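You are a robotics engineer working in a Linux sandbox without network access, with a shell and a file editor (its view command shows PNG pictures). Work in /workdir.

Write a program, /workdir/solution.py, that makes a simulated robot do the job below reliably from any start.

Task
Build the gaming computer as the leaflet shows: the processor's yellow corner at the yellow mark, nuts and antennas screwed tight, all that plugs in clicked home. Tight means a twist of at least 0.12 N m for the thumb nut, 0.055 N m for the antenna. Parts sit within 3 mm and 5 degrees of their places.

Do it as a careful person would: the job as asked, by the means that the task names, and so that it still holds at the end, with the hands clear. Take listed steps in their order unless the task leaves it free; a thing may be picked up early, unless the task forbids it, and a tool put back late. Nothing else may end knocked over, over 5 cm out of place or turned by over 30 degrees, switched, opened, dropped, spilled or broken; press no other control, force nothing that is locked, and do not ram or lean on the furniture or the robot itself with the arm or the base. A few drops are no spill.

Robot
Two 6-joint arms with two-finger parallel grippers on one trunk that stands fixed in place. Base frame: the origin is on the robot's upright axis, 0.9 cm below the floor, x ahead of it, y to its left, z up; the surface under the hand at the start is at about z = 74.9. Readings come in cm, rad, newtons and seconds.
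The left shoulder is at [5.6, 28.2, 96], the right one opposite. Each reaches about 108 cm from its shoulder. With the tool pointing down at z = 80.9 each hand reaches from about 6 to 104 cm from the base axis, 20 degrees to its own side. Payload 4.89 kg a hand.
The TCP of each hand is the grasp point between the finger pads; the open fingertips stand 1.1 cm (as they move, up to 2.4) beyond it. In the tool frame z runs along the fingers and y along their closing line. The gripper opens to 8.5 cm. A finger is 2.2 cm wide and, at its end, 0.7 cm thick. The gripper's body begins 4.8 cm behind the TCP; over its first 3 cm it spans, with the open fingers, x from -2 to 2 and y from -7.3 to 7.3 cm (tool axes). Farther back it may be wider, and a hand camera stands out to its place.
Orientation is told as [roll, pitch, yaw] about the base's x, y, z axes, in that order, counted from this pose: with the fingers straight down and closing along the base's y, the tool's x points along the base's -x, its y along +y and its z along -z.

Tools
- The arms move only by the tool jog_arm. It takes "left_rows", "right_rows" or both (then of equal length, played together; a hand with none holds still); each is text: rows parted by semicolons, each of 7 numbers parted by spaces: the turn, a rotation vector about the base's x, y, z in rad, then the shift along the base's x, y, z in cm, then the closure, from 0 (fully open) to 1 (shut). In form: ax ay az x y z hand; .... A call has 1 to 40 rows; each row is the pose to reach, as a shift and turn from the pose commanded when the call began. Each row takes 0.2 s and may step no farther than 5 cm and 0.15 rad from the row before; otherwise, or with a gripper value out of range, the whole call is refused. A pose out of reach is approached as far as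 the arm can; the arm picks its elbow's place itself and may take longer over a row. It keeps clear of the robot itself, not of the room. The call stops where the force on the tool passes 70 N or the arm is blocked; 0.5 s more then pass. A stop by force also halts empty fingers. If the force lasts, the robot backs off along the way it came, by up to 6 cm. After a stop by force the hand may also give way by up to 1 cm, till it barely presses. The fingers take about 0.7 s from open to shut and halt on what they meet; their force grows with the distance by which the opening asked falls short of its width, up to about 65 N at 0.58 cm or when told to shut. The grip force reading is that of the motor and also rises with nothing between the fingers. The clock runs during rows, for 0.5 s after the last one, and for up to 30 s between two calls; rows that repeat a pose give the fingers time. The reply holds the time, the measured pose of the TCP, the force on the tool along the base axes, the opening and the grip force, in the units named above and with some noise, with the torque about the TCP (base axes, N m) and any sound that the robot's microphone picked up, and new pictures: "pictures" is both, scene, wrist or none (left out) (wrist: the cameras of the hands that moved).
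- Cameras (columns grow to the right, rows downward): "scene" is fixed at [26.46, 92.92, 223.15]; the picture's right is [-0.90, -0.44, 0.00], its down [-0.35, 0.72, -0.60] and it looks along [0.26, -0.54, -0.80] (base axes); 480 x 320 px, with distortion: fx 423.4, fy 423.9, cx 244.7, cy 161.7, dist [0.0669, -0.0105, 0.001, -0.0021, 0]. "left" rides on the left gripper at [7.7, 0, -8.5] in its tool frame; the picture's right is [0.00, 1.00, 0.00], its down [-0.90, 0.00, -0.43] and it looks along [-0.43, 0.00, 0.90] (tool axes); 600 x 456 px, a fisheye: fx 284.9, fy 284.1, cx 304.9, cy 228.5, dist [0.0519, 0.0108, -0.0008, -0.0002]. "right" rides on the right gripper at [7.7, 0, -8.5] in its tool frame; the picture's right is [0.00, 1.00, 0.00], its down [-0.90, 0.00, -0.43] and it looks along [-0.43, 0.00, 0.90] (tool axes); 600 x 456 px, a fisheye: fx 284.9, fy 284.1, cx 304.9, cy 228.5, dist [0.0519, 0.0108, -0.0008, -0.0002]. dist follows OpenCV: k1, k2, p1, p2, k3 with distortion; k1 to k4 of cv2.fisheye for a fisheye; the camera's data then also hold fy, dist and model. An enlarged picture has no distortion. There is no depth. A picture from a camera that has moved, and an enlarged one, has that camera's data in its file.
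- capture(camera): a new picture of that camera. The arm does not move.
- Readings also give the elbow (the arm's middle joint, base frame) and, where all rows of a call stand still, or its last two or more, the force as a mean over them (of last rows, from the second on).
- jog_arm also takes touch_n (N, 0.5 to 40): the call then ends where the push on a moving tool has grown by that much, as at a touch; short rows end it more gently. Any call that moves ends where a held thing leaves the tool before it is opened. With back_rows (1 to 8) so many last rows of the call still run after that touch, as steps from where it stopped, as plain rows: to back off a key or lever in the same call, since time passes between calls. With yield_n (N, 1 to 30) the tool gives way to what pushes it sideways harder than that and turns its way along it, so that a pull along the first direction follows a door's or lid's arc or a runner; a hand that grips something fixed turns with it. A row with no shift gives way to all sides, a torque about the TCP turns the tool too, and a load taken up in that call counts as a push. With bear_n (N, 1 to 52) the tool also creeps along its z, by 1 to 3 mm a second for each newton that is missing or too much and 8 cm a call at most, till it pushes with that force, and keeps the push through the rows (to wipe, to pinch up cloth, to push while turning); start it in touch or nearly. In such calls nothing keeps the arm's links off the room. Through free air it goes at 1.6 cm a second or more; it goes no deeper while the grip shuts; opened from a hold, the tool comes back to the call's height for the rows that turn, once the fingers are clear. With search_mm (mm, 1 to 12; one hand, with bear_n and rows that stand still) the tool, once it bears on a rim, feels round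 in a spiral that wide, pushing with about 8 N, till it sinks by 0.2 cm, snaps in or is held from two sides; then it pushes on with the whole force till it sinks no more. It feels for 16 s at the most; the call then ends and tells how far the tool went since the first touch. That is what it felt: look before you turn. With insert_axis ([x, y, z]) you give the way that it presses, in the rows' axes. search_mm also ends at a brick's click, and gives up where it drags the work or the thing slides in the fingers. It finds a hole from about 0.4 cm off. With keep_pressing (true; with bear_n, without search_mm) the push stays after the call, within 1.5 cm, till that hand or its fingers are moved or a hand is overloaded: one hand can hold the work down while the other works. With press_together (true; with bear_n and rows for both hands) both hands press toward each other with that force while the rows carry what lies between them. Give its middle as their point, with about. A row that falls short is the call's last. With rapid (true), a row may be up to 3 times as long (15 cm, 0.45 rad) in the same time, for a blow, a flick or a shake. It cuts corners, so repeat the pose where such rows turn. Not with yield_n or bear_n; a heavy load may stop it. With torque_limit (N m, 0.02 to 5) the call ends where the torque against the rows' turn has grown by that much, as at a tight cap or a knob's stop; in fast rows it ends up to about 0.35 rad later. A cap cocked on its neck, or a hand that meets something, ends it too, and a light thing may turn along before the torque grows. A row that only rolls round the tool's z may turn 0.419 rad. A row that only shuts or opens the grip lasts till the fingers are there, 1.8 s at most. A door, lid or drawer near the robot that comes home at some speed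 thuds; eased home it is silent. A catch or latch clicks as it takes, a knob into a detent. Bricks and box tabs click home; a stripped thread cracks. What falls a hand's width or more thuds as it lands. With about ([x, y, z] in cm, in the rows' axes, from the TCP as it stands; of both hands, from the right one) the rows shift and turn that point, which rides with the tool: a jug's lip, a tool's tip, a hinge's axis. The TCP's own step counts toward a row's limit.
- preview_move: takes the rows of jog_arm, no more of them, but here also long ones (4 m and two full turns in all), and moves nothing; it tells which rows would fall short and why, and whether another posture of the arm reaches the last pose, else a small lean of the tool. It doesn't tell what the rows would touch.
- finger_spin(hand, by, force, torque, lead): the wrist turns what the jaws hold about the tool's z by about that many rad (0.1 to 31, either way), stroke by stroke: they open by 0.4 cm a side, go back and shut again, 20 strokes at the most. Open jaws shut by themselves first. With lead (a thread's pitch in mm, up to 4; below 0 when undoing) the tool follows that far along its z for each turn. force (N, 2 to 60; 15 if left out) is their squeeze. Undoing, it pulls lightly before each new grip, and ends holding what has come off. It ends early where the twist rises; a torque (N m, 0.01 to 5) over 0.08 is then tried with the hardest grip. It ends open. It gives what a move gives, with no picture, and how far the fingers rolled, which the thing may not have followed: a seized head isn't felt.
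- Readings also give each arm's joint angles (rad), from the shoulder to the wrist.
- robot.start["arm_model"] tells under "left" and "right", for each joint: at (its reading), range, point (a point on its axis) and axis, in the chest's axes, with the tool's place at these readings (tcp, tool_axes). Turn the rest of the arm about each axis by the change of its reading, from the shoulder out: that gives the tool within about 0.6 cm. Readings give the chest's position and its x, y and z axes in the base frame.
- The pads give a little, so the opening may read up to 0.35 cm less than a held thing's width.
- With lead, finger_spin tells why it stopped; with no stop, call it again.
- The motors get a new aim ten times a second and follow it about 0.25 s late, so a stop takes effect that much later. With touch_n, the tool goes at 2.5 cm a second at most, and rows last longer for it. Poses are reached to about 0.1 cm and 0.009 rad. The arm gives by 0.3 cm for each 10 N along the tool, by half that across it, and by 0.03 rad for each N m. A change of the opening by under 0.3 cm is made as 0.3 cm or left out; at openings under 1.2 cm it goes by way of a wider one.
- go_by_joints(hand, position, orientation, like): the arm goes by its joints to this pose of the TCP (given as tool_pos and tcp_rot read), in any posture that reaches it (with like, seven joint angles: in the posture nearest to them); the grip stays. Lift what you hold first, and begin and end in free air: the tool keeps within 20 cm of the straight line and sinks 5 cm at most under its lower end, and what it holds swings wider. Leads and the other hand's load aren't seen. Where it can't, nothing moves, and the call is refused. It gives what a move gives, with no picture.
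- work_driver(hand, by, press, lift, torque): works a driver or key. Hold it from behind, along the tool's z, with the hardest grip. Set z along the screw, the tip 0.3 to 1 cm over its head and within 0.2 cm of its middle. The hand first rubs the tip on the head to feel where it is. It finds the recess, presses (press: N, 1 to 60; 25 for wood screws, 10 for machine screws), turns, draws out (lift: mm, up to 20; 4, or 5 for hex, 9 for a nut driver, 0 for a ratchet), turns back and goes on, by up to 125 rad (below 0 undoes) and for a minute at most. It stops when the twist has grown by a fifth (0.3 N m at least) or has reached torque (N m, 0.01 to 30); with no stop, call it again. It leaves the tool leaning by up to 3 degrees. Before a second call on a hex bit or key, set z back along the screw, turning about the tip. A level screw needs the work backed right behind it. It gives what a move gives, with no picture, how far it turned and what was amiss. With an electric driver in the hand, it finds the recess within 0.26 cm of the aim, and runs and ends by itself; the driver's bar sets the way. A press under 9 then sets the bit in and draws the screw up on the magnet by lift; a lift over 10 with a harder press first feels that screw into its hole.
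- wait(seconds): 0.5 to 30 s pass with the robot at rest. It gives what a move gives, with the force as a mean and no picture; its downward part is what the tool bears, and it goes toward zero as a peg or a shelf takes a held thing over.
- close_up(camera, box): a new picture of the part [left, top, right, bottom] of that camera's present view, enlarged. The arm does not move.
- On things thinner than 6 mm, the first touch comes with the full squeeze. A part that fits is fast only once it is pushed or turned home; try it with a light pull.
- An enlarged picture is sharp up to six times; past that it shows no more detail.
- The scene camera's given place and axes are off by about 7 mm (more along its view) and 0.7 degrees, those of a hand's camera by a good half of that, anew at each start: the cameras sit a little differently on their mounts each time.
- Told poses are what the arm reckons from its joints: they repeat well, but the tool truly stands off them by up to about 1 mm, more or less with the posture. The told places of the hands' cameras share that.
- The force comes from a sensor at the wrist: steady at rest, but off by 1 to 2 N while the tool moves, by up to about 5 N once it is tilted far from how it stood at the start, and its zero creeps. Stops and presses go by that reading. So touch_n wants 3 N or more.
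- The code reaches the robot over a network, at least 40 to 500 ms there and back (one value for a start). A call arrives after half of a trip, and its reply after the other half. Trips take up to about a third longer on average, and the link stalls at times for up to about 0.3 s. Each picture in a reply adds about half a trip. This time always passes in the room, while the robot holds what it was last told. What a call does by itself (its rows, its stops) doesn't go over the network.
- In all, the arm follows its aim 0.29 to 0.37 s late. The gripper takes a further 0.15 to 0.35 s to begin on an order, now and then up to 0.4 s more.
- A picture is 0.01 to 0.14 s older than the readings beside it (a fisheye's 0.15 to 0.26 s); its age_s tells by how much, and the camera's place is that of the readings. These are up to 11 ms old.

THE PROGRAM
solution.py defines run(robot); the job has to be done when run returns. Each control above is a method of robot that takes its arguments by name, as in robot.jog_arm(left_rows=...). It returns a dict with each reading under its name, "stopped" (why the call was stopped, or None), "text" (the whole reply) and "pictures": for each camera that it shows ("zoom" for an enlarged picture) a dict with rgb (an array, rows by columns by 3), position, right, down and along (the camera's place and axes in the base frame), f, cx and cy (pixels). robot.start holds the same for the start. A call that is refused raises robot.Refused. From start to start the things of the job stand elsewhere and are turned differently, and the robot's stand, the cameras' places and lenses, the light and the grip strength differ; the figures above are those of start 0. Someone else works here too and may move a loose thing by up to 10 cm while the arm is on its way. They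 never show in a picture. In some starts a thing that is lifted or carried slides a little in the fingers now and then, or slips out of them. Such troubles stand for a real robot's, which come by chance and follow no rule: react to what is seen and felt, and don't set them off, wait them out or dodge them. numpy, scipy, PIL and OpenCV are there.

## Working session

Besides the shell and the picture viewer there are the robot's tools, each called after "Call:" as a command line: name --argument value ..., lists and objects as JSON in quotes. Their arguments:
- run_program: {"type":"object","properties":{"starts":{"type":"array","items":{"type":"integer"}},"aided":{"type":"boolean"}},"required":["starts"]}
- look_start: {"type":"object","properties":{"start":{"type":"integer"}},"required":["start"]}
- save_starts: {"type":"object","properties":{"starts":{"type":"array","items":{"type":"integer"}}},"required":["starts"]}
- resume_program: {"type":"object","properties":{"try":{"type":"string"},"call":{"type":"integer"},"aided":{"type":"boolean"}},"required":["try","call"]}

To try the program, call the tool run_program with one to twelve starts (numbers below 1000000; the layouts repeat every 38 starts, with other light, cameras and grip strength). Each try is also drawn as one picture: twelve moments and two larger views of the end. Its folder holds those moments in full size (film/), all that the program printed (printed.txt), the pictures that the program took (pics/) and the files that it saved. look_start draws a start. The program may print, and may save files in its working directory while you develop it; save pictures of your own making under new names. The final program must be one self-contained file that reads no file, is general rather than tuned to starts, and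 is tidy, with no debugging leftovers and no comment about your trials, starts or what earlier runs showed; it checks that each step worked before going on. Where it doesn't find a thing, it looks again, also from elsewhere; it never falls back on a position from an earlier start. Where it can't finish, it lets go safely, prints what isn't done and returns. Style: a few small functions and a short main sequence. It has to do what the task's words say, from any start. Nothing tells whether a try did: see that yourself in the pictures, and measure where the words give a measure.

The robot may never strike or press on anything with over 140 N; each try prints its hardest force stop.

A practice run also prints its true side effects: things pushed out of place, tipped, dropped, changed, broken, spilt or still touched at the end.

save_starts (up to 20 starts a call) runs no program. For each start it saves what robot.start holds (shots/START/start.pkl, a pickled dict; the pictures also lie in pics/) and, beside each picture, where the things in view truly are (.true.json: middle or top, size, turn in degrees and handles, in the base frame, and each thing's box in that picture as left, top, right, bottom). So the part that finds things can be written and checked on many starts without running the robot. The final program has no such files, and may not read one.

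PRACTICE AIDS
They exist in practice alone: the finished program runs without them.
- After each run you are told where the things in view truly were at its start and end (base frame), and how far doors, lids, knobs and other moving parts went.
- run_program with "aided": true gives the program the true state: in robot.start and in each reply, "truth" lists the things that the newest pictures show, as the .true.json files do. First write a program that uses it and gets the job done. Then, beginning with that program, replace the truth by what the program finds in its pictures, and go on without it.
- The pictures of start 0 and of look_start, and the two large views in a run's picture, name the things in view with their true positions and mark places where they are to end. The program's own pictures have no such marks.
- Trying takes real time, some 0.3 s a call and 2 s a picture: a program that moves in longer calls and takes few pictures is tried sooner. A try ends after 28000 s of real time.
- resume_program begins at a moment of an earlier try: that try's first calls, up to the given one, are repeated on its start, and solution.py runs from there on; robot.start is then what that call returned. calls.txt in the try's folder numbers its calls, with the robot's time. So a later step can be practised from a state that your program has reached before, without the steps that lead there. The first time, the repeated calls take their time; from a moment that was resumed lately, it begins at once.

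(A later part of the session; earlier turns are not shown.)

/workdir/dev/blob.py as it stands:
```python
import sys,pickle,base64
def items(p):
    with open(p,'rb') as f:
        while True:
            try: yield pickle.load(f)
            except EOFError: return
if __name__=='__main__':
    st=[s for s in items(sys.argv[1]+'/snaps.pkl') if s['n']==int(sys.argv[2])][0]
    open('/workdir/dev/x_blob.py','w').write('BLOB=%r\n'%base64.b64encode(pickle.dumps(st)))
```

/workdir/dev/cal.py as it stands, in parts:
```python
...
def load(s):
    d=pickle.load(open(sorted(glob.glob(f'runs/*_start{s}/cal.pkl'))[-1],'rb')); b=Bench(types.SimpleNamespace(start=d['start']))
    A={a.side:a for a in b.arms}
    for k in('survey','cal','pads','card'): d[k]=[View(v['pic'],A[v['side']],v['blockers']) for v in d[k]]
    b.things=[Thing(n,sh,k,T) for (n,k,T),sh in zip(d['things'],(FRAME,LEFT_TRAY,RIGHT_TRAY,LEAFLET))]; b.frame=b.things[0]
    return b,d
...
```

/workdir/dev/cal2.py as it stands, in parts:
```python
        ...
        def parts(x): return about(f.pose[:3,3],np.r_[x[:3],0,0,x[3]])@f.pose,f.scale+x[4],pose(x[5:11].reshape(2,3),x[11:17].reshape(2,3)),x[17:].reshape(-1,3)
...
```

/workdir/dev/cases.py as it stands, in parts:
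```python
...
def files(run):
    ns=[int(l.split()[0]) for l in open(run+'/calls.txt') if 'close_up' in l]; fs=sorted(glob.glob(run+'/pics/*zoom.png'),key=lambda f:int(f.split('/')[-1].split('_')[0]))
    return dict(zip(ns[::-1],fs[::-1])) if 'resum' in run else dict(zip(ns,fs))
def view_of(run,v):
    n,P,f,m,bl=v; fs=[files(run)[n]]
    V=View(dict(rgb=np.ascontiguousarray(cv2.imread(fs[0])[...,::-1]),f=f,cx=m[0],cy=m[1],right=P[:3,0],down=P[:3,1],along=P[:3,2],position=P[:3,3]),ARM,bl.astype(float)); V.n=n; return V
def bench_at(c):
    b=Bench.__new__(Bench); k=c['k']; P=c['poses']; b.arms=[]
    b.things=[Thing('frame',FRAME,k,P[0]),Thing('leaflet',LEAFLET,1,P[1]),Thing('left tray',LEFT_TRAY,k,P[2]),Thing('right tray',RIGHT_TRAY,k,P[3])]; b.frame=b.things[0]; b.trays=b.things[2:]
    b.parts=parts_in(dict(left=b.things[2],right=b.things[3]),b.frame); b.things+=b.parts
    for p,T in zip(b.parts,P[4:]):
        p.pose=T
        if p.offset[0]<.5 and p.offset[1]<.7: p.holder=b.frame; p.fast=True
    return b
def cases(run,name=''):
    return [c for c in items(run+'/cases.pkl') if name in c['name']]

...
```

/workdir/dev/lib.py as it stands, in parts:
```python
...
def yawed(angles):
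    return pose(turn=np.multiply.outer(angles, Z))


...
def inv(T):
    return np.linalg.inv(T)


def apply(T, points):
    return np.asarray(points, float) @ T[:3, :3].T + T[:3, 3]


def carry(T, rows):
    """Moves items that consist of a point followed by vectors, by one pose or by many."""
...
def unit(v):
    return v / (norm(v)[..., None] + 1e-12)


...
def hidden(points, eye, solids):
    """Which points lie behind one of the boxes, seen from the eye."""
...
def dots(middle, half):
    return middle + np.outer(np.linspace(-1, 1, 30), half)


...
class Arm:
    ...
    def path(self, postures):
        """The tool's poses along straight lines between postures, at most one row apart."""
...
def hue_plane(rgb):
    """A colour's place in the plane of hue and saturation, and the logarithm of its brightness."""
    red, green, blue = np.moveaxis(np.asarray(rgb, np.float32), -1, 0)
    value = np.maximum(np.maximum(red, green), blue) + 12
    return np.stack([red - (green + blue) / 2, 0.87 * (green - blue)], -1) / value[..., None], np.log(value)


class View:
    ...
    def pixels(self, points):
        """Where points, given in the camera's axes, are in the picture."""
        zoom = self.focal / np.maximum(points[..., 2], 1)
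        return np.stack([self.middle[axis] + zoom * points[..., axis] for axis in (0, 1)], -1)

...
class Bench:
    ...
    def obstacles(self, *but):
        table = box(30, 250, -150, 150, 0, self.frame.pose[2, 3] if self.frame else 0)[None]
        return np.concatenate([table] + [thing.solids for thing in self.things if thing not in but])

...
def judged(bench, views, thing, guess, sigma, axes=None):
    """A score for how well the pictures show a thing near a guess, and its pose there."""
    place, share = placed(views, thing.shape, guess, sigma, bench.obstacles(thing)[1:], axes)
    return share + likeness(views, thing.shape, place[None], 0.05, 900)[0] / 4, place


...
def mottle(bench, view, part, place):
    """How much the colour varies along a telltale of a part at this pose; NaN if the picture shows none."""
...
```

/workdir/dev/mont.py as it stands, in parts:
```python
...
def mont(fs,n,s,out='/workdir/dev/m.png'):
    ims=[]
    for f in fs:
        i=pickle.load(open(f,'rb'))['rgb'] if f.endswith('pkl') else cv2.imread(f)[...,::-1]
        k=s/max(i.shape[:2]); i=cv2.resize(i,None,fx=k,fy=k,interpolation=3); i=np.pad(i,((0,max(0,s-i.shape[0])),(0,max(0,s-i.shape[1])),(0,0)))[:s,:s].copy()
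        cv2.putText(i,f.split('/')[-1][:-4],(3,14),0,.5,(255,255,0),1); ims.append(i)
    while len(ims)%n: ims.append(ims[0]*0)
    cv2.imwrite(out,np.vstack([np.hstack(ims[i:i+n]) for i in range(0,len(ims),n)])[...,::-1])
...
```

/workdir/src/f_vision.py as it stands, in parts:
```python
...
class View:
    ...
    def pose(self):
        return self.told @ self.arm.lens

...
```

```bash
cd /workdir && D=runs/043_start1080; python dev/mont.py 4 390 $D/s0042a_p* $D/w0068_p* $D/w0074_p* $D/a0077_p* $D/w0087_p* $D/w0090_p* $D/w0101_p* && sed -n '/===== processor/,/===== cooler/p' $D/log.txt | tail -22 | cut -c1-150; cat src/d_world.py; sed -n '/^def dots/,/^$/p;/^def corner_mark/,/^$/p' src/b_shapes.py; sed -n '/def look/,/^$/p' src/g_bench.py; ls dev
```

```text
watch frame .46/.75 [-.01 -0. .04] [0. 0. 0.] TRUE [.09 .01 -.39] tilt 0
in_grip .53/.95 [-.01 -.01 .01] [-2.6 0. 0.] TRUE [-.01 -.03 -.07] tilt 0
88 299s l 4 [85.55 9.76 80.99] F [-.9 .1 .4] Mz -.01 w 3.09 17.1 
watch frame .35/.49 .33/.49 [.01 .02 -.03] [0. 0. -0.] TRUE [.08 -.01 -.36] tilt 0
in_grip .50/.93 [-0. .01 -.02] [-0. 0. -0.] TRUE [.05 .04 0.] tilt 3
91 301s l 3 [85.55 9.79 80.34] F [-.7 .7 .8] Mz -.02 w 3.09 17.0 
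92 302s l 2 [85.5 9.68 79.87] F [-1.2 -.3 -.2] Mz -.02 w 3.09 17.9 
93 304s l 6 bear_n=4.8 [85.53 9.71 79.36] F [-1.4 .4 4.8] Mz -.02 w 3.09 17.4 
height [.04 .16 0.]
94 312s l 36 bear_n=4.8 [85.55 9.71 79.34] F [-2.5 1.2 6.3] Mz -.03 w 3.09 17.5 
height [.05 .14 0.]
95 314s l 6 bear_n=9 [85.57 9.71 79.34] F [-.6 -.4 7.9] Mz -.01 w 3.09 17.2 
height [.07 .14 0.]
96 316s l 6 bear_n=1.5 [85.57 9.7 79.35] F [-1.6 -.3 1.3] Mz -.03 w 3.09 17.5 
height [.06 .15 0.]
97 317s l 2 [85.57 9.7 79.35] F [-1.6 .2 .5] Mz -.03 w 3.84 .1 
98 318s l 3 [85.58 9.69 80.15] F [-1.3 -.4 -.5] Mz -.04 w 3.84 .1 
99 320s l 2 [85.54 9.72 81.63] F [-.6 .1 -.4] Mz -.04 w 3.84 .1 
watch frame .31/.47 .32/.48 [.02 0. .02] [0. 0. 0.] TRUE [.06 -.01 -.37] tilt 0
watch processor .74/1.34 [.02 .02 .03] [-.1 .1 -.2] TRUE [.05 -.07 -.05] tilt 0
offset [.03 .03 0.] False
===== cooler 101
# ------------------------------------------------------------------------------------------------------ things

class Thing:
    """Anything on the table. aside: how far the robot itself has moved it from its place."""

    def __init__(self, name, shape, scale, place):
        self.name, self.shape, self.scale, self.pose = name, shape.moved(scaling(scale)), scale, place
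        self.size = np.ptp(corners(self.shape.solids), axis=0)
        self.middle = corners(self.shape.solids).min(0) + self.size / 2
        self.holder, self.lost, self.jostled, self.aside = None, False, False, np.zeros(3)

    @property
    def centre(self):
        return apply(self.pose, self.middle)

    @property
    def solids(self):
        return carry(self.pose, self.shape.solids)

    @property
    def top(self):
        return corners(self.solids)[:, 2].max()


class Part(Thing):
    """A thing to be mounted. holder: the tray, arm or frame that has it now. base: what its seat is on."""

    def __init__(self, name, kind, holder, nest, base, seat):
        super().__init__(name, kind.shape, holder.scale, holder.pose @ pose(np.multiply(nest, holder.scale)))
        self.kind, self.holder, self.base, self.seat = kind, holder, base, pose(np.multiply(seat, holder.scale))
        self.turns = yawed(np.arange(kind.turns) * 2 * np.pi / kind.turns)
        self.flip = about(self.middle, np.r_[0, 0, 0, kind.mistaken] * np.pi)
        self.lost, self.strayed, self.fast = kind is GRAPHICS_CARD, False, False
        self.tries = self.setbacks = 0

    def whim(self, count=None):
        """Random extra costs, so that a plan that keeps failing gives way to another."""
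        return 1.5 * np.clip(self.setbacks - 1, 0, 4) * RANDOM.random(count)

    @property
    def home(self):
        return self.base.pose @ self.seat

    @property
    def offset(self):
        """How far it is from its seat: sideways, upward and in angle."""
        local = inv(self.home) @ self.pose
        angle = np.arccos(min(local[2, 2], 1)) if self.kind.torque else gap(local, self.turns)[1].min()
        return norm(local[:2, 3]), local[2, 3], angle

    @property
    def seated(self):
        limits = 0.5 if self.kind.torque else 0.27, self.kind.rests + 0.15, 0.05 if self.size[2] < 2 else 0.09
        return np.all(np.less(self.offset, limits))


def corner_mark(x, y, z):
    return prism(np.array([(x, y), (x + 0.7, y), (x, y + 0.7)]), z, z, "yellow", core=0.4)

def dots(middle, half):
    return middle + np.outer(np.linspace(-1, 1, 30), half)

    def look(self, arm, points, margin=1.0):
        """An enlarged picture of some points and of so many cm around them."""
        lens = self.robot.start["pictures"][arm.side]
        local = apply(inv(arm.tool @ arm.mount @ arm.lens), points)
        angle = np.arctan2(norm(local[:, :2]), local[:, 2])[:, None]
        pixels = [lens["cx"], lens["cy"]] + lens["f"] * unit(local[:, :2]) * (angle + lens["dist"][0] * angle ** 3)
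        border = margin * lens["f"] / norm(local)[:, None]
        size = np.array(lens["rgb"].shape[1::-1])
        low, high = np.clip([(pixels - border).min(0), (pixels + border).max(0)], 0, size)
        half = np.clip((high - low) / 2, max(50, 0.3 * max(high - low)), 220)
        middle = np.clip((low + high) / 2, half, size - half)
        reply = self.robot.close_up(camera=arm.side, box=[int(side) for side in (*middle - half, *middle + half)])
        return View(reply["pictures"]["zoom"], arm, np.concatenate([each.body for each in self.arms]))

M0.pk
a1.py
a2.py
after.py
ba.py
ba2.py
blob.py
brief.py
build.py
cal.py
cal2.py
cal3.py
card.py
card2.py
cards.pk
cases.py
cl.py
col.py
comp.py
crop.py
d1.py
d2.py
d3.py
dims.py
dry.py
ds.py
ed.py
ev.py
ev.sh
ev2.py
ev3.py
ev4.py
fitlib.py
fr.png
frame1.pk
frameT.pk
he0.pk
he006.pk
he007.pk
layout.py
leaf.png
lf.py
lf2.py
lf3.py
lib.py
lib0.py
loc.py
lt.png
m.png
m1.py
m2.py
m3.py
m4.py
m5.py
m6.py
mA.png
mB.png
mC.png
mont.py
ov.py
pads.py
pads2.py
part.sh
plan.py
poses0.pk
probe_twist.py
pushes.py
rt.png
seg.py
sh.out
sh.pkl
sh.py
sh2.py
sim.py
slots.pk
solution_040.py
sp.py
stitch.py
strokes.py
sw.py
t.py
t2.py
tab.py
tab2.py
top.py
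tt.py
unused.py
vt.py
x_blob.py
x_cal.py
x_cfg.py
x_crack.py
x_dbg.py
x_drag.py
x_mech.py
x_sub.py
x_survey.py
x_tw.py
```

View /workdir/dev/m.png

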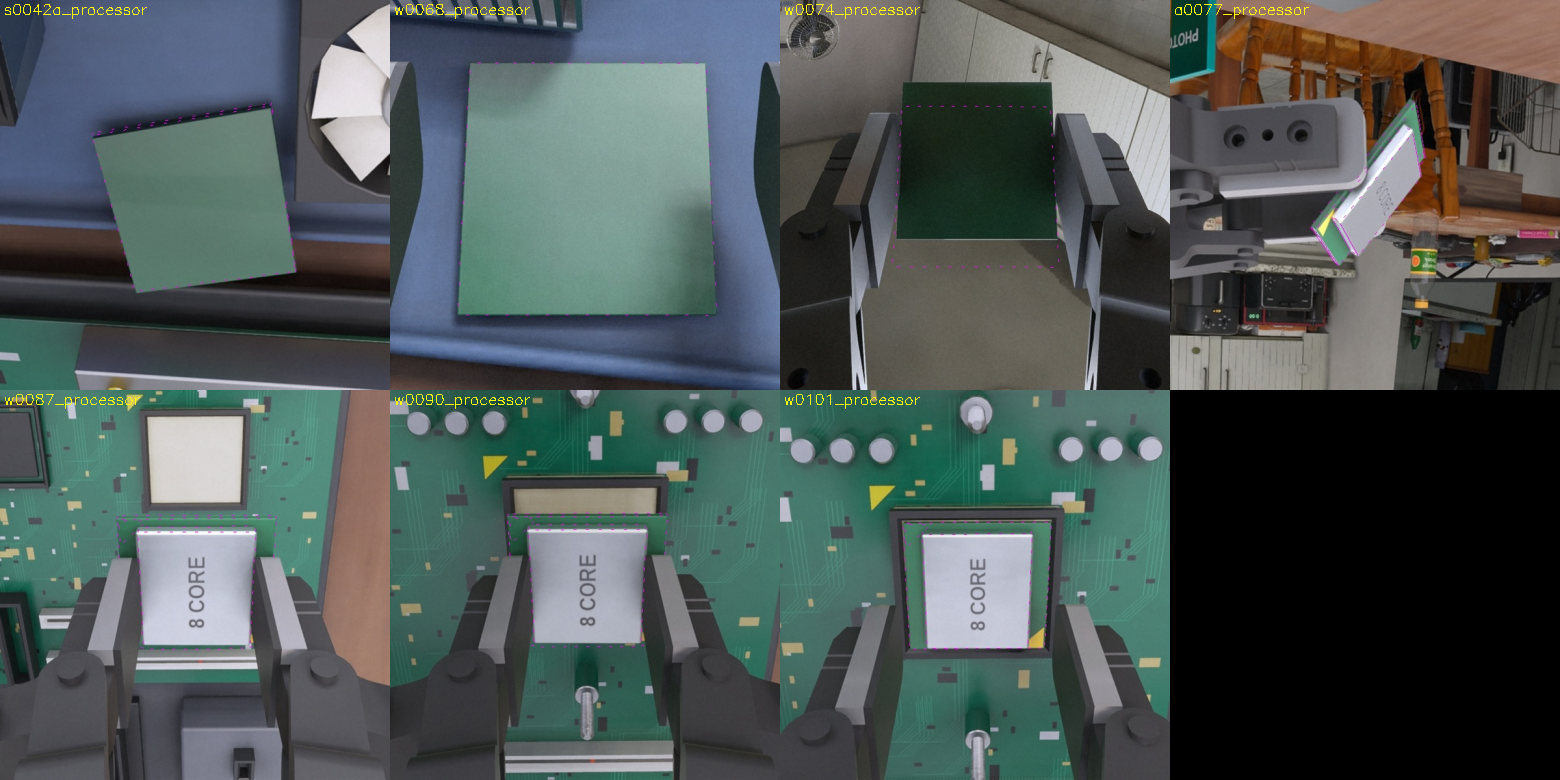

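```bash
cd /workdir && cat dev/cases.py; cat dev/tt.py | head -40; sed -n '/^class View/,/^def /p' src/f_vision.py; sed -n '/^def hidden/,/^def /p' src/*.py; sed -n '/^def spread_out/,/^def /p' src/*.py; sed -n '/def viewpoints/,/^$/p;/def obstacles/,/^$/p' src/g_bench.py; grep -n "flip\|mistaken\|telltale\|strayed" src/*.py
```

```text
import sys,os,glob,json,pickle,types
sys.path.insert(0,'/workdir/dev')
from lib import *
from blob import items
np.set_printoptions(precision=3,suppress=True,linewidth=200)
ARM=types.SimpleNamespace(lens=np.eye(4))
@functools.lru_cache(None)
def files(run):
    ns=[int(l.split()[0]) for l in open(run+'/calls.txt') if 'close_up' in l]; fs=sorted(glob.glob(run+'/pics/*zoom.png'),key=lambda f:int(f.split('/')[-1].split('_')[0]))
    return dict(zip(ns[::-1],fs[::-1])) if 'resum' in run else dict(zip(ns,fs))
def view_of(run,v):
    n,P,f,m,bl=v; fs=[files(run)[n]]
    V=View(dict(rgb=np.ascontiguousarray(cv2.imread(fs[0])[...,::-1]),f=f,cx=m[0],cy=m[1],right=P[:3,0],down=P[:3,1],along=P[:3,2],position=P[:3,3]),ARM,bl.astype(float)); V.n=n; return V
def bench_at(c):
    b=Bench.__new__(Bench); k=c['k']; P=c['poses']; b.arms=[]
    b.things=[Thing('frame',FRAME,k,P[0]),Thing('leaflet',LEAFLET,1,P[1]),Thing('left tray',LEFT_TRAY,k,P[2]),Thing('right tray',RIGHT_TRAY,k,P[3])]; b.frame=b.things[0]; b.trays=b.things[2:]
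    b.parts=parts_in(dict(left=b.things[2],right=b.things[3]),b.frame); b.things+=b.parts
    for p,T in zip(b.parts,P[4:]):
        p.pose=T
        if p.offset[0]<.5 and p.offset[1]<.7: p.holder=b.frame; p.fast=True
    return b
def cases(run,name=''):
    return [c for c in items(run+'/cases.pkl') if name in c['name']]

@functools.lru_cache(None)
def lens_of(run): return next(items(run+'/snaps.pkl'))['lens']
@functools.lru_cache(None)
def sides(run):
    S={}
    for l in open(run+'/log.txt'):
        w=l.split()
        if w[0].isdigit() and w[1].endswith('s'): S[int(w[0])]=w[2]
    return S
def view_at(run,n):
    j=json.load(open(files(run)[n][:-3]+'json')); S=sides(run); sd=S[max(k for k in S if k<n)]
    return view_of(run,(n,camera_pose(j)@lens_of(run)[sd=='r'],j['f'],(j['cx'],j['cy']),carry(camera_pose(j)@inv(from_axes(Y,[-.9,0,-.43],[-.43,0,.9],[7.7,0,-8.5])),gripper(8.5))))

def snap_bench(run,n):
    st=[s for s in items(run+'/snaps.pkl') if s['n']<=n][-1]; b=bench_at(st)
    for v in st['start']['pictures'].values(): v['rgb']=np.zeros(v['rgb'],np.uint8)
    b.robot=types.SimpleNamespace(start=st['start']); b.arms=[Arm(b.robot,'left'),Arm(b.robot,'right')]
    for p,(d,l,sy,h) in zip(b.parts,st['parts']): p.fast,p.lost,p.strayed,p.holder=d,l,sy,None if h is None else b.things[h]
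    for a,l,o,m in zip(b.arms,st['lens'],st['op'],st['aim']): a.lens,a.opening,a.aim,a.tool,a.width=l,o,m,m,o
    return b
from cases import *
np.set_printoptions(precision=2)
TT={'processor':(Z,[((-1.8,-1.78,.18),(-1.0,-1.78,.18))]),
'stick':(Z,[((x,.8,.25),(x,1.6,.25)) for x in(-.08,.08)]),
'drive':(X,[((-1.8,y,7.8),(1.8,y,7.8)) for y in(-.36,.36)]),
'fan':(X,[((-2.1,0,1.51),(2.1,0,1.51)),((-1.5,-1.5,-.01),(1.5,1.5,-.01))])}
def mottled(b,view,part,place,lines):
    bl=np.concatenate([view.blockers,b.obstacles(part)[1:],carry(place,part.shape.cores)])
    for ends in lines:
        line=apply(place,np.linspace(*ends,30)*part.scale); px=view.pixels(apply(inv(view.pose),line))
        if view.shows(px).all() and not hidden(line,view.pose[:3,3],bl).any():
            c,r=np.rint(px).astype(int).T; return norm(view.image[r,c].std(0))
    return np.nan
for run in sys.argv[2:]:
  out=[]
  for c in [c for c in cases(run,sys.argv[1]) if c['kind'] in os.environ.get('K','watch')][:6]:
    b=bench_at(c); p=[p for p in b.parts if p.name==c['name']][0]; V=[view_of(run,v) for v in c['views']]
    s,P=judged(b,V,p,c.get('guess',p.pose),c['sigma'] if c['sigma'] is not None else [.2,.2,.2,.02,.02,.02]); ax,L=TT[sys.argv[1]]; F=about(p.middle,np.r_[0,0,0,ax]*np.pi)
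    if s>.6: out+=['%.1f/%.1f'%(mottled(b,v,p,P,L),mottled(b,v,p,P@F,L)) for v in V]
  print(run[5:],*out,flush=True)
class View:
    """An enlarged picture from a hand's camera, with the boxes of the arms that may hide things in it."""

    def __init__(self, picture, arm, blockers):
        self.rgb, self.arm, self.blockers, self.told = picture["rgb"], arm, blockers, camera_pose(picture)
        self.focal, self.middle = picture["f"], np.array([picture["cx"], picture["cy"]])
        self.size = np.array(self.rgb.shape[1::-1])
        self.image = cv2.GaussianBlur(np.sqrt(self.rgb.astype(np.float32) + 12), (0, 0), 0.8)
        self.grain = max(0.12, 2 * float(np.median(norm(np.diff(self.image[::4], axis=1)))))

    @property
    def pose(self):
        return self.told @ self.arm.lens

    @property
    def tool(self):
        return self.told @ inv(self.arm.mount)

    def pixels(self, points):
        """Where points, given in the camera's axes, are in the picture."""
        zoom = self.focal / np.maximum(points[..., 2], 1)
        return np.stack([self.middle[axis] + zoom * points[..., axis] for axis in (0, 1)], -1)

    def shows(self, pixels):
        inside = (pixels > 4) & (pixels < self.size - 5)
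        return inside[..., 0] & inside[..., 1]

    def evidence(self):
        """For each named colour and each direction of an edge, how much every pixel speaks for it."""
        hue, light = hue_plane(cv2.GaussianBlur(self.rgb, (0, 0), 0.8))
        layers = []
        for colour in COLOURS.values():
            own_hue, own_light = hue_plane(colour)
            tint = hue - own_hue
            paler = dot(tint, own_hue / max(norm(own_hue), 0.2))
            miss = (dot(tint, tint) - 0.6 * paler ** 2) / 0.13 ** 2 + (light - own_light) ** 2 / 0.5 ** 2
            likely = np.exp(-miss / 2)
            layers.append(np.minimum(np.log(0.35 + 0.65 * likely / min(likely.mean() + 0.01, 0.2)), 1.5))
        slopes = [cv2.Sobel(self.image, -1, *order) / 8 for order in ((1, 0), (0, 1))]
        strength = dot(slopes[0], slopes[0]) + dot(slopes[1], slopes[1])
        for angle in np.arange(DIRECTIONS) * np.pi / DIRECTIONS:
            across = float(np.cos(angle)) * slopes[1] - float(np.sin(angle)) * slopes[0]
            layers.append((dot(across, across) / (strength + 1e-9)) ** 8 * strength / (strength + self.grain ** 2))
        free = np.ones(self.rgb.shape[:2], np.float32)
        for outline in corners(carry(inv(self.pose), self.blockers)[:, None]):
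            if outline[:, 2].min() > 1:
                cv2.fillConvexPoly(free, cv2.convexHull(self.pixels(outline).astype(np.int32)), 0)
        return np.array(layers, np.float32), free

    def softened(self, blur):
        """The evidence at a size that forgives a miss of so many pixels, and the factor that it was shrunk by."""
        layers, free = self.evidence
        shrink, soft = min(1, 1.2 / blur), []
        for index, layer in enumerate(layers):
            if index >= len(COLOURS):
                layer = cv2.dilate(layer, np.ones((2 * round(blur / 2) + 1,) * 2, np.uint8))
                layer = layer - 0.7 * cv2.blur(layer, (int(12 * blur) + 9,) * 2)
            small = cv2.resize(layer * free, None, fx=shrink, fy=shrink, interpolation=cv2.INTER_AREA)
            soft.append(cv2.GaussianBlur(small, (0, 0), 0.8))
        return np.array(soft), shrink

    def crossings(self, pixels, tangents, reach):
        """Across each model edge: the offsets of the picture's edges and their strengths, in half pixels' steps."""
        normals, offsets = tangents[:, ::-1] * [-1, 1], np.arange(-reach - 1, reach + 1.1, 0.5)
        lines = pixels[:, None] + offsets[:, None] * normals[:, None]
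        a, b, c, d = (cv2.remap(self.image, (lines + s * tangents[:, None]).astype(np.float32), None, cv2.INTER_LINEAR,
                                borderMode=cv2.BORDER_REPLICATE) for s in (-3, -1, 1, 3))
        profile, along = (a + b + c + d) / 4, norm(a + b - c - d)[:, 2:-2] / 8
        slope = norm(profile[:, 2:] - profile[:, :-2])
        before, peak, after = slope[:, :-2], slope[:, 1:-1], slope[:, 2:]
        fine = np.clip(0.25 * (before - after) / (before + after - 2 * peak - 1e-6), -0.25, 0.25)
        clear, parallel = (peak ** 2 / (peak ** 2 + other ** 2 + 1e-9) for other in (self.grain, along))
        return offsets[2:-2] + fine, (peak > before) * (peak >= after) * clear * parallel ** 6


def outlined(edges):
def hidden(points, eye, solids):
    """Which points lie behind one of the boxes, seen from the eye."""
    if not len(points):
        return np.zeros(0, bool)
    sight, offset = unit(points.mean(0) - eye), solids[:, 0] - eye
    solids = solids[norm(np.cross(offset, sight)) < norm(norm(solids[:, 1:])) + norm(np.ptp(points, axis=0))]
    halves = norm(solids[:, 1:])
    axes = unit(solids[:, 1:]) / np.maximum(halves - 0.02, 0.01)[..., None]
    start = np.tensordot(points, axes, (1, 2)) - dot(solids[:, :1], axes)
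    way = dot(eye - solids[:, :1], axes) - start + 1e-9
    enter, leave = ((-np.sign(way) - start) / way).max(2), ((np.sign(way) - start) / way).min(2)
    return ((enter < leave) & (leave > 0) & (leave < 1) & (enter < 0.9)).any(1)


# ------------------------------------------------------------------------------------------------------ shapes

COLOURS = {"black": (52, 51, 50), "grey": (115, 114, 114), "white": (222, 222, 220), "board": (80, 160, 110),
           "green": (55, 195, 95), "teal": (15, 115, 90), "tray": (90, 120, 165), "blue": (25, 60, 155),
           "purple": (85, 35, 135), "red": (165, 45, 35), "orange": (205, 105, 35), "yellow": (215, 190, 55),
           "gold": (165, 135, 35)}


@dataclass
class Shape:
    """Edge samples (point, direction, two face normals) with their radii, skin samples (point, normal times area)
    with their colours, boxes that hold the thing and boxes that lie within it."""
    edges: np.ndarray
    radii: np.ndarray
    skin: np.ndarray
    colours: np.ndarray
    solids: np.ndarray
    cores: np.ndarray

    def moved(self, T):
        return Shape(carry(T, self.edges), self.radii, carry(T, self.skin), self.colours, carry(T, self.solids),
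                     carry(T, self.cores))


def joined(*shapes):
def spread_out(bench, arm, target, distances):
    """Viewpoints at these distances that differ as much as they can."""
    chosen = [arm.aim]
    for distance in distances:
        for stretch in (1, 1.3, 1.7):
            tools = bench.viewpoints(arm, target, distance * stretch, 0.6 * stretch)
            if len(tools) > 5:
                break
        else:
            raise Trouble("the camera finds no place to look from")
        apart = [np.minimum(gap(tools, T)[1], 1.3) + gap(tools @ arm.mount, T @ arm.mount)[0] / 25 for T in chosen]
        chosen.append(tools[np.min(apart, 0).argmax()])
    return sorted(chosen[1:], key=lambda tool: arm.posture(tool)[5])


def adjust(bench, frame_views, pad_views, sigma):
    def obstacles(self, *but):
        table = box(30, 250, -150, 150, 0, self.frame.pose[2, 3] if self.frame else 0)[None]
        return np.concatenate([table] + [thing.solids for thing in self.things if thing not in but])

    def viewpoints(self, arm, target, distance, slant):
        """Free poses of the tool from which its camera sees a point from above, past the fingers."""
        count = 500
        lean = unit(RANDOM.normal(size=(count, 3)) * [1, 1, 0]) * slant * RANDOM.random((count, 1)) ** 0.5
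        eye = arm.mount[:3, 3] + distance * unit(Z - 0.2 * X)
        tools = pose(target, lean) @ yawed(RANDOM.uniform(-np.pi, np.pi, count)) @ DOWN @ pose(-eye)
        tools = tools[arm.spare(tools) > 1]
        return tools[self.room(arm, tools, 3) >= 3] if len(tools) else tools

src/b_shapes.py:128:    mistaken: the axis of a half turn after which it looks much the same but doesn't fit.
src/b_shapes.py:129:    telltales: rows of points on it that cross a mark, a notch, lettering or blades, but not after that half turn.
src/b_shapes.py:139:    mistaken: tuple = (0, 0, 0)
src/b_shapes.py:140:    telltales: tuple = ()
src/b_shapes.py:148:    mistaken=(0, 0, 1), telltales=(dots((-1.4, -1.78, 0.18), 0.4 * X),))
src/b_shapes.py:162:    ((0, 0, 0.9, 0), (0, 1, 0.9, 0)), 0.3, 0.1, turns=4, sure=0.77, mistaken=(1, 0, 0),
src/b_shapes.py:163:    telltales=(np.vstack([dots(1.51 * Z, 2.1 * X), dots((2.1, 2.1, 1.51), 0.1 * X)]), dots(-0.01 * Z, 1.5 * (X + Y))))
src/b_shapes.py:173:    mistaken=(0, 0, 1), telltales=tuple(dots((x, 1.2, 0.25), 0.4 * Y) for x in (-0.08, 0.08)))
src/b_shapes.py:199:                mistaken=(1, 0, 0), telltales=tuple(dots((0, y, 7.8), 1.8 * X) for y in (-0.36, 0.36)))
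src/d_world.py:32:        self.flip = about(self.middle, np.r_[0, 0, 0, kind.mistaken] * np.pi)
src/d_world.py:33:        self.lost, self.strayed, self.fast = kind is GRAPHICS_CARD, False, False
src/h_track.py:30:    """How much the colour varies along a telltale of a part at this pose; NaN if the picture shows none."""
src/h_track.py:32:    for points in (apply(place, telltale * part.scale) for telltale in part.kind.telltales):
src/h_track.py:41:    """This pose of a part, or the one half a turn from it if its telltale is seen there."""
src/h_track.py:42:    seen = np.array([[mottle(bench, view, part, T) for T in (place, place @ part.flip)] for view in views])
src/h_track.py:44:    return place @ part.flip if there > 3 * here + 0.4 else place
src/h_track.py:49:    if place is not part.pose and (part.strayed or part.tries or part.kind is PROCESSOR):
src/h_track.py:221:    place = max(place, place @ part.flip, key=lambda T: 2 * T[2, 2] + T[:3, 1] @ part.pose[:3, 1])
src/h_track.py:251:        part.pose, part.strayed = place, True
```

```bash
cd /workdir && cat > /tmp/p1.py <<'EOF'
import sys; sys.path.insert(0,'/workdir/dev')
from cases import *
run='runs/043_start1080'
c=cases(run,'processor')[-1]; b=bench_at(c); p=b.parts[0]; V=[view_of(run,v) for v in c['views']]
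s,P=judged(b,V,p,p.pose,c['sigma']); v=V[0]; print(c['n'],s)
for T in (P,P@p.flip):
    pts=apply(T,p.kind.telltales[0]*p.scale); e=v.pose[:3,3]
    print(mottle(b,v,p,T),[hidden(pts,e,x).sum() for x in (v.blockers,b.obstacles(p),carry(T,p.shape.cores))])
EOF
python /tmp/p1.py; sed -n '/^FRAME/,/^[A-Z_]* = /p' src/b_shapes.py | head -30; sed -n '/^def prism/,/^def /p' src/b_shapes.py; sed -n '/^def hue_plane/,/^$/p' src/f_vision.py; ls -d runs/*/cases.pkl | wc -l; sed -n '/^def ways_to_seat/,/^def /p' src/i_moves.py; sed -n '/^def grips_of/,/^def grip_costs/p' src/e_plan.py
```

```text
101 1.3317511185544066
nan [np.int64(0), np.int64(30), np.int64(0)]
nan [np.int64(0), np.int64(30), np.int64(0)]
FRAME = joined(
    block(0, 0, 32.9, 20.9, 0.8, 1.2, "grey"), block(-5.32, 0, 21.85, 19.6, 1.84, 2, "board"),
    block(-15, 3.2, 1.59, 12.46, 2, 3.6, "white"), block(11.6, 6.2, 8.36, 6.95, 1.2, 3.58, "grey"),
    block(11.6, -4.8, 8.39, 10, 1.2, 1.8, "grey"), socket(9.8, 6.2, 1.2, 0.45, 3.58, 4.43, "black"),
    socket(-7.8, 3.6, 4, 4, 2, 2.53, "white"), socket(-8.5, -5, 3.4, 3.4, 2, 2.27, "grey", 0.21),
    POWER_BUTTON,
    socket(2.2, -5.8, 5, 0.8, 2, 3, "black"), socket(2.6, -8.7, 2.2, 0.16, 2, 2.8, "black"),
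    socket(-8.3, -8.2, 8.4, 0.16, 2, 2.8, "black"), corner_mark(-10.7, 0.7, 2.01),
    *(socket(11.6, y, 7, 0.7, 1.8, 3.61, "black") for y in (-8.2, -4.8, -1.4)),
    *(block(x, 2.6, 0.84, 14, 2, 2.55, "white") for x in (0.8, 3.6)),
    *(rod(x, 3.6, *size, "white") for x in (-12.8, -2.8) for size in ((0.79, 2, 3.02), (0.42, 3.02, 4.55))),
    *(rod(-15, y, 0.43, 3.6, 4.6, "gold") for y in (-2, 8.5)))
LEFT_TRAY = tray(block(-7, -8.8, 2.4, 2.4, 0.4, 1.2, "grey"))
def prism(outline, z0, z1, colour, core=1.0, radius=0.0):
    """An upright convex prism; with no height, a mark that is printed on a face."""
    low = np.c_[outline, np.full(len(outline), z0)]
    rise, middle, size = (z1 - z0) * Z, low.mean(0), np.ptp(low, axis=0)
    normals = unit(np.cross(np.roll(low, -1, 0) - low, Z))
    step = np.clip(size[:2].min() / 8, 0.6, 1.5)
    edges, skin = [], []
    for p, q, normal, before in zip(low, np.roll(low, -1, 0), normals, np.roll(normals, 1, 0)):
        lines = [(p + rise, q + rise, Z, normal), (p, q, -Z, normal), (p, p + rise, normal, before)]
        for start, end, a, b in lines if z1 > z0 else [(p, q, Z, Z)]:
            run = unit(end - start)
            edges += [(point, run, a, b) for point in spread(start + radius * run, end - radius * run, 0.3)]
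        wall = [point for foot in spread(p, q, step) for point in spread(foot, foot + rise, step)]
        skin += [(point, normal * norm(q - p) * (z1 - z0) / len(wall)) for point in wall if z1 > z0]
    half = size * core / 2
    lid = [point for row in spread(middle - half * X, middle + half * X, step)
           for point in spread(row - half * Y, row + half * Y, step)]
    area = size[0] * size[1] * core / len(lid)
    skin += [(point + rise, Z * area) for point in lid] + [(point, -Z * area) for point in lid if z1 > z0]
    solids, cores = (np.array([np.vstack([middle + rise / 2, np.diag(size * share + rise) / 2])])[:int(z1 > z0)]
                     for share in (1, core))
    skin = np.array(skin)[:len(skin) if colour else 0]
    return Shape(np.array(edges), np.full(len(edges), radius), skin, np.full(len(skin), colour, "U8"), solids, cores)


def block(x, y, width, depth, z0, z1, colour=None, radius=0.0):
def hue_plane(rgb):
    """A colour's place in the plane of hue and saturation, and the logarithm of its brightness."""
    red, green, blue = np.moveaxis(np.asarray(rgb, np.float32), -1, 0)
    value = np.maximum(np.maximum(red, green), blue) + 12
    return np.stack([red - (green + blue) / 2, 0.87 * (green - blue)], -1) / value[..., None], np.log(value)

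172
def ways_to_seat(bench, part):
    """The first moves of the ways to bring a part into its seat, as far as it pays to look for them."""
    grips = grips_of(part)
    mounting = grips[grips.mounts]
    moves = list(mountings(bench, part, {arm: first_grips(bench, part, arm, mounting) for arm in bench.arms}))
    if not any(move.cost < 7 for move in moves):
        starts = {arm: first_grips(bench, part, arm, grips) for arm in bench.arms}
        ends = {arm: cheapest(mounting, seat_costs(bench, part, arm, mounting)) for arm in bench.arms}
        moves += relays(bench, part, starts, ends)
        if not any(move.cost < 9 for move in moves):
            moves += handovers(bench, part, starts, ends)
        if not moves and part.holder not in bench.arms and sum(map(len, starts.values())) < 40:
            moves += ways_to_free(bench, part)
    return moves


def grips_of(part):
    mounting = {(index, axis): (bite * part.scale, cost) for index, axis, bite, cost in part.kind.grips}
    rows, boxes = [], enumerate(part.shape.solids[:2])
    for (index, solid), axis, out in itertools.product(boxes, range(3), (X, Y, Z, -X, -Y, -Z)):
        size = 2 * norm(solid[1:])
        if out[2] > 0 and (index, axis) in mounting:
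            rows += side_grips(solid, axis, out, *mounting[index, axis], True)
        elif out[axis] == 0 and 0.4 < size[axis] < WIDEST - SLACK:
            for bite in {np.clip(size @ abs(out) - 0.25, 0.35, most) for most in (1.0, 2.0)}:
                rows += side_grips(solid, axis, out, bite, 1 / bite + 0.5 / np.delete(size, axis).min(), False)
    grips = Grips.of(rows)
    return grips[clearance(carry(grips.tool, grips.hands()), part.shape.cores, 0.1) > -0.02]


def pokes(points):
    """The shut fingertips, turned and tilted in every way, with their lowest edge at one of these points; the
    first point is preferred."""
    ways = list(side_grips(box(0, 0, 0, 0, 1, 1), 0, Z, 1, 0, True))
    return Grips.of((pose(point) @ turn @ tool, width, bite, cost + 4 * rank, mounts)
                    for rank, point in enumerate(points) for turn in yawed(np.arange(12) * np.pi / 12)
                    for tool, width, bite, cost, mounts in ways)


def from_above(tools):
    return (tools[..., 2, 2] < -0.3) & (abs(tools[..., 2, 1]) < 0.72)


def grip_costs(arm, grips, places, obstacles):
```

```bash
cd /workdir && cat > dev/yc.py <<'EOF'
from cases import *
import multiprocessing as mp
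MARK=np.vstack([dots((-1.68,-1.68,.18),.18*(X-Y)),dots((-1.78,-1.78,.18),.09*(X+Y))])
def yel(v,pts):
    px=np.clip(v.pixels(apply(inv(v.pose),pts)),0,v.size-1); c,r=np.rint(px).astype(int).T
    return np.percentile(hue_plane(v.rgb[r,c])[0]@unit(np.array([1,.3])),75)
def one(run):
    out=[]
    try:
      for c in cases(run,'processor'):
        if c['kind'] not in('watch','sharpen','grip','side'): continue
        b=bench_at(c); p=b.parts[0]; V=[view_of(run,v) for v in c['views']]
        s,P=judged(b,V,p,c.get('guess',p.pose),c['sigma'] if c['sigma'] is not None else [.2,.2,.2,.02,.02,.02],c['axes'])
        kind=c['kind'] if c['kind']!='watch' else 'seated' if p.fast else 'watch'
        for v in V:
            y=np.array([yel(v,apply(T,MARK*p.scale)) for T in P@yawed(np.arange(4)*np.pi/2)])
            out.append((run,v.n,kind,s,unit(v.pose[:3,3]-P[:3,3])@P[:3,2],y,files(run)[v.n]))
    except Exception as e: pass
    return out
if __name__=='__main__':
    runs=[d[:-10] for d in sorted(glob.glob('runs/0[2-4]*/cases.pkl'))]
    R=sum(mp.Pool().map(one,runs,1),[]); pickle.dump(R,open('/tmp/yc.pk','wb')); print(len(runs),len(R))
EOF
nproc; export OMP_NUM_THREADS=1 OPENBLAS_NUM_THREADS=1; time python dev/yc.py; cat > /tmp/yc2.py <<'EOF'
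import pickle,numpy as np
R=pickle.load(open('/tmp/yc.pk','rb'))
for k in('seated','watch','sharpen','grip','side'):
    S=[r for r in R if r[2]==k and r[3]>.55]
    lead=np.array([np.diff(np.sort(r[5]))[-1] for r in S]); w=np.array([r[5].argmax() for r in S]); B=[0,.05,.1,.15,.2,.25,.3,.4,2]
    print(k,len(S),'right',np.histogram(lead[w==0],B)[0],'other',np.histogram(lead[w!=0],B)[0])
    for r,l,a in zip(S,lead,w):
        if a and l>.17: print('   ',r[0][5:],r[1],'%.2f %.2f'%r[3:5],r[5].round(2))
EOF
python /tmp/yc2.py | head -60
```

```text
2
152 1198
seated 129 right [  0   0   0   1   2   2  10 112] other [0 0 0 0 0 0 1 1]
    020_start23 104 1.32 0.88 [-0.19 -0.07  0.25 -0.16]
    043_start1080 100 1.35 0.89 [-0.25 -0.21  0.46 -0.24]
watch 372 right [  2   1   0   0   3   4  16 331] other [12  1  0  1  0  0  0  1]
    020_start23 83 1.05 0.93 [-0.19 -0.2   0.51 -0.24]
sharpen 310 right [ 23   6   6   4   6   9  26 130] other [58 22  3  4  1  2  1  9]
    022_start14 80 0.65 -0.84 [-0.21 -0.08 -0.29  0.34]
    022_start14 107 0.94 0.73 [-0.2  -0.21  0.43 -0.1 ]
    022_start14 109 0.94 0.74 [-0.18 -0.18  0.33 -0.19]
    023_start13 57 0.76 0.99 [-0.15 -0.12  0.55 -0.13]
    023_start13 61 0.59 1.00 [-0.08 -0.11  0.43 -0.11]
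    023_start17 62 0.77 0.95 [-0.27 -0.25  0.63 -0.21]
    023_start17 64 0.77 0.66 [-0.18 -0.21  0.39 -0.24]
    023_start17 66 1.02 0.09 [ 0.23 -0.01  0.52 -0.07]
    023_start21 37 0.97 0.66 [-0.13 -0.12  0.24 -0.01]
    023_start21 43 0.91 0.81 [-0.08 -0.05  0.48 -0.05]
    023_start21 126 0.71 -0.05 [-0.05 -0.05  0.21 -0.04]
    023_start9 76 0.60 -0.73 [-0.15 -0.11  0.08 -0.15]
    024_start17 37 0.99 -0.75 [-0.24  0.52 -0.3  -0.27]
    024_start23 55 0.83 0.90 [-0.13 -0.14  0.29 -0.06]
grip 269 right [ 79   4   0   0   0   0   0 140] other [40  6  0  0  0  0  0  0]
side 6 right [0 0 1 0 0 0 0 0] other [2 2 0 0 0 0 1 0]
    043_start1080 76 0.70 0.27 [-0.01 -0.22  0.34 -0.22]
real	2m1.327s
user	3m41.945s
sys	0m7.083s
```

```bash
cd /workdir && cat > /tmp/yc3.py <<'EOF'
import pickle,numpy as np,sys
sys.path.insert(0,'dev'); from mont import mont
R=pickle.load(open('/tmp/yc.pk','rb')); F=[]
for r in R:
    l=np.diff(np.sort(r[5]))[-1]; a=r[5].argmax()
    if r[3]>.55 and r[4]>.2 and (a and .1<l<.4 or r[2]=='seated' and l<.27): F.append(r[6]); print(len(F),r[0][5:],r[1],r[2],'%.2f %.2f'%r[3:5],r[5].round(2))
mont(F[:15],5,300)
EOF
python /tmp/yc3.py; sed -n '/def move/,/^$/p' src/g_bench.py; sed -n '/^def handovers/,/^def /p' src/i_moves.py; grep -n "SLACK =" src/*.py; sed -n '/===== sound/,/===== graph/p' runs/043_start1121/log.txt | cut -c1-150 | head -30
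```

```text
1 020_start23 104 seated 1.32 0.88 [-0.19 -0.07  0.25 -0.16]
2 022_start6 47 seated 1.39 0.82 [ 0.14 -0.1  -0.16 -0.12]
3 023_start10 39 sharpen 0.61 0.78 [0.04 0.01 0.21 0.04]
4 023_start13 63 sharpen 0.59 0.24 [-0.21 -0.24 -0.22 -0.09]
5 023_start21 37 sharpen 0.97 0.66 [-0.13 -0.12  0.24 -0.01]
6 023_start6 67 seated 1.31 0.82 [ 0.13 -0.11 -0.16 -0.12]
7 024_start23 55 sharpen 0.83 0.90 [-0.13 -0.14  0.29 -0.06]
8 024_start6 66 seated 1.31 0.75 [ 0.08 -0.11 -0.16 -0.13]
9 039_start246 63 seated 1.32 0.66 [ 0.26 -0.01 -0.07 -0.06]
10 043_start1080 76 side 0.70 0.27 [-0.01 -0.22  0.34 -0.22]
    def move(self, thing, place):
        """Notes a thing's new pose; what sits in it goes along."""
        for part in self.parts:
            if part.holder is thing:
                part.pose = place @ inv(thing.pose) @ part.pose
        thing.pose, thing.aside = place, thing.aside + thing.jostled * (place - thing.pose)[:3, 3]
        for arm in self.arms:
            if arm.load is thing:
                arm.hold = inv(arm.tool) @ place

def handovers(bench, part, starts, ends):
    """Passing a part to the other hand, which mounts it or passes it back."""
    takers = {arm: grips.some(40) for arm, grips in ends.items()}
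    for _ in range(3):
        for arm, grips in starts.items():
            givers, taken = grips.some(60), takers[bench.other(arm)]
            costs = passing_costs(givers, taken)
            for index in np.argsort(costs, axis=None)[:min(np.isfinite(costs).sum(), 4)]:
                taker, giver = np.unravel_index(index, costs.shape)
                place = meeting(bench, part, arm, givers[giver], taken[taker])
                if place is not None:
                    yield Move(costs[taker, giver], arm, givers[giver], hand_over, (taken[taker], place))
                    break
        between = grips_of(part).some(120)
        takers = {arm: cheapest(between, passing_costs(between, takers[bench.other(arm)].some(12))).some(30)
                  for arm in bench.arms}


def slides_freely(bench, thing, places, *but):
===== sound card 829
snap 829
plan right hand_over 13.8 z [0. 0. -1.] w 5.04
830 1676s l 27 [41.97 52.05 112.] F [-.2 0. 1.7] Mz .05 w 5.72 .0 
831 1680s r 17 [81.98 -26.52 88.21] F [-1.1 1.1 -.1] Mz -.01 w 5.72 .0 
watch sound card .82/1.05 .82/1.05 [.02 .06 -0.] [-0. 0. 0.] TRUE [-.07 -.02 .05] tilt 0
833 1683s r 4 [81.99 -26.44 83.23] F [-.7 .8 .5] Mz .01 w 5.72 .0 
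watch sound card .86/1.12 .86/1.13 [.01 .02 0.] [-0. 0. -0.] TRUE [-.07 -.04 .04] tilt 0
835 1685s r 2 [81.97 -26.44 81.56] F [-.8 1.1 .6] Mz .01 w 5.72 .0 
836 1687s r 7 touch_n=4 [82. -26.44 79.3] F [-.7 1.3 -.4] Mz .01 w 5.72 .0 
837 1690s r 2 [82. -26.44 79.33] F [-.4 1.4 0.] Mz .01 w 5.04 52.4 
838 1692s r 7 [81.98 -26.44 82.3] F [-.9 1. -.5] Mz -.01 w 5.04 52.3 
839 1699s r 30 [66. 14.25 100.27] F [-1.1 0. .4] Mz -.15 w 5.04 52.6 
in_grip .52/.85 [.02 -.04 -.02] [-.2 .2 -.2] TRUE [.04 -.02 -.03] tilt 92
841 1705s l 22 [73.7 22.61 104.68] F [3.1 -4.1 4.6] Mz -.64 w 1.72 .0 
842 1710s l 19 touch_n=4 [69.59 18.3 101.07] F [4.1 -3.6 4.2] Mz -.67 w 1.72 .0 
843 1712s l 2 [69.61 18.29 101.07] F [4.7 -3.9 4.4] Mz -.68 w 1.04 52.9 
844 1713s r 2 [66.01 14.28 100.25] F [-1.7 .2 0.] Mz -.26 w 5.8 .1 
845 1716s r 8 [61.48 8.9 100.01] F [-1.1 .8 0.] Mz -.24 w 5.8 .0 
plan left hand_over 7.1 z [-.5 0. .87] w .97
846 1723s r 22 [41.98 -51.93 111.96] F [-.4 1.5 .1] Mz .0 w 1.68 .1 
847 1726s l 6 [67.25 10.37 102.01] F [4.1 -4.3 4.5] Mz -.75 w 1.04 52.8 
in_grip .49/.73 [-.04 -.04 .03] [0. .1 -0.] TRUE [0. .07 -.09] tilt 83
849 1733s r 27 [71.09 -6.04 111.09] F [-2.6 .5 -.7] Mz -.24 w 8.52 .0 
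851 1739s r 27 [41.99 -51.99 112.02] F [-.5 1.3 0.] Mz .01 w 8.52 .0 
aside .72/1.08 .61/.95 [0. 0. 0.] [0. -0. -0.] TRUE [-.04 .03 -.06] tilt 83
in_grip .44/.65 [-.01 -.01 .01] [0. 0. -0.] TRUE [-.03 .04 -.08] tilt 83
TROUBLE 851 sound card the right arm has no free way
plan left hand_over 7.1 z [-.5 0. .87] w .97
852 1745s l 5 [72.42 .14 99.12] F [5. -4.2 5.3] Mz -.87 w 1.04 52.4 
```

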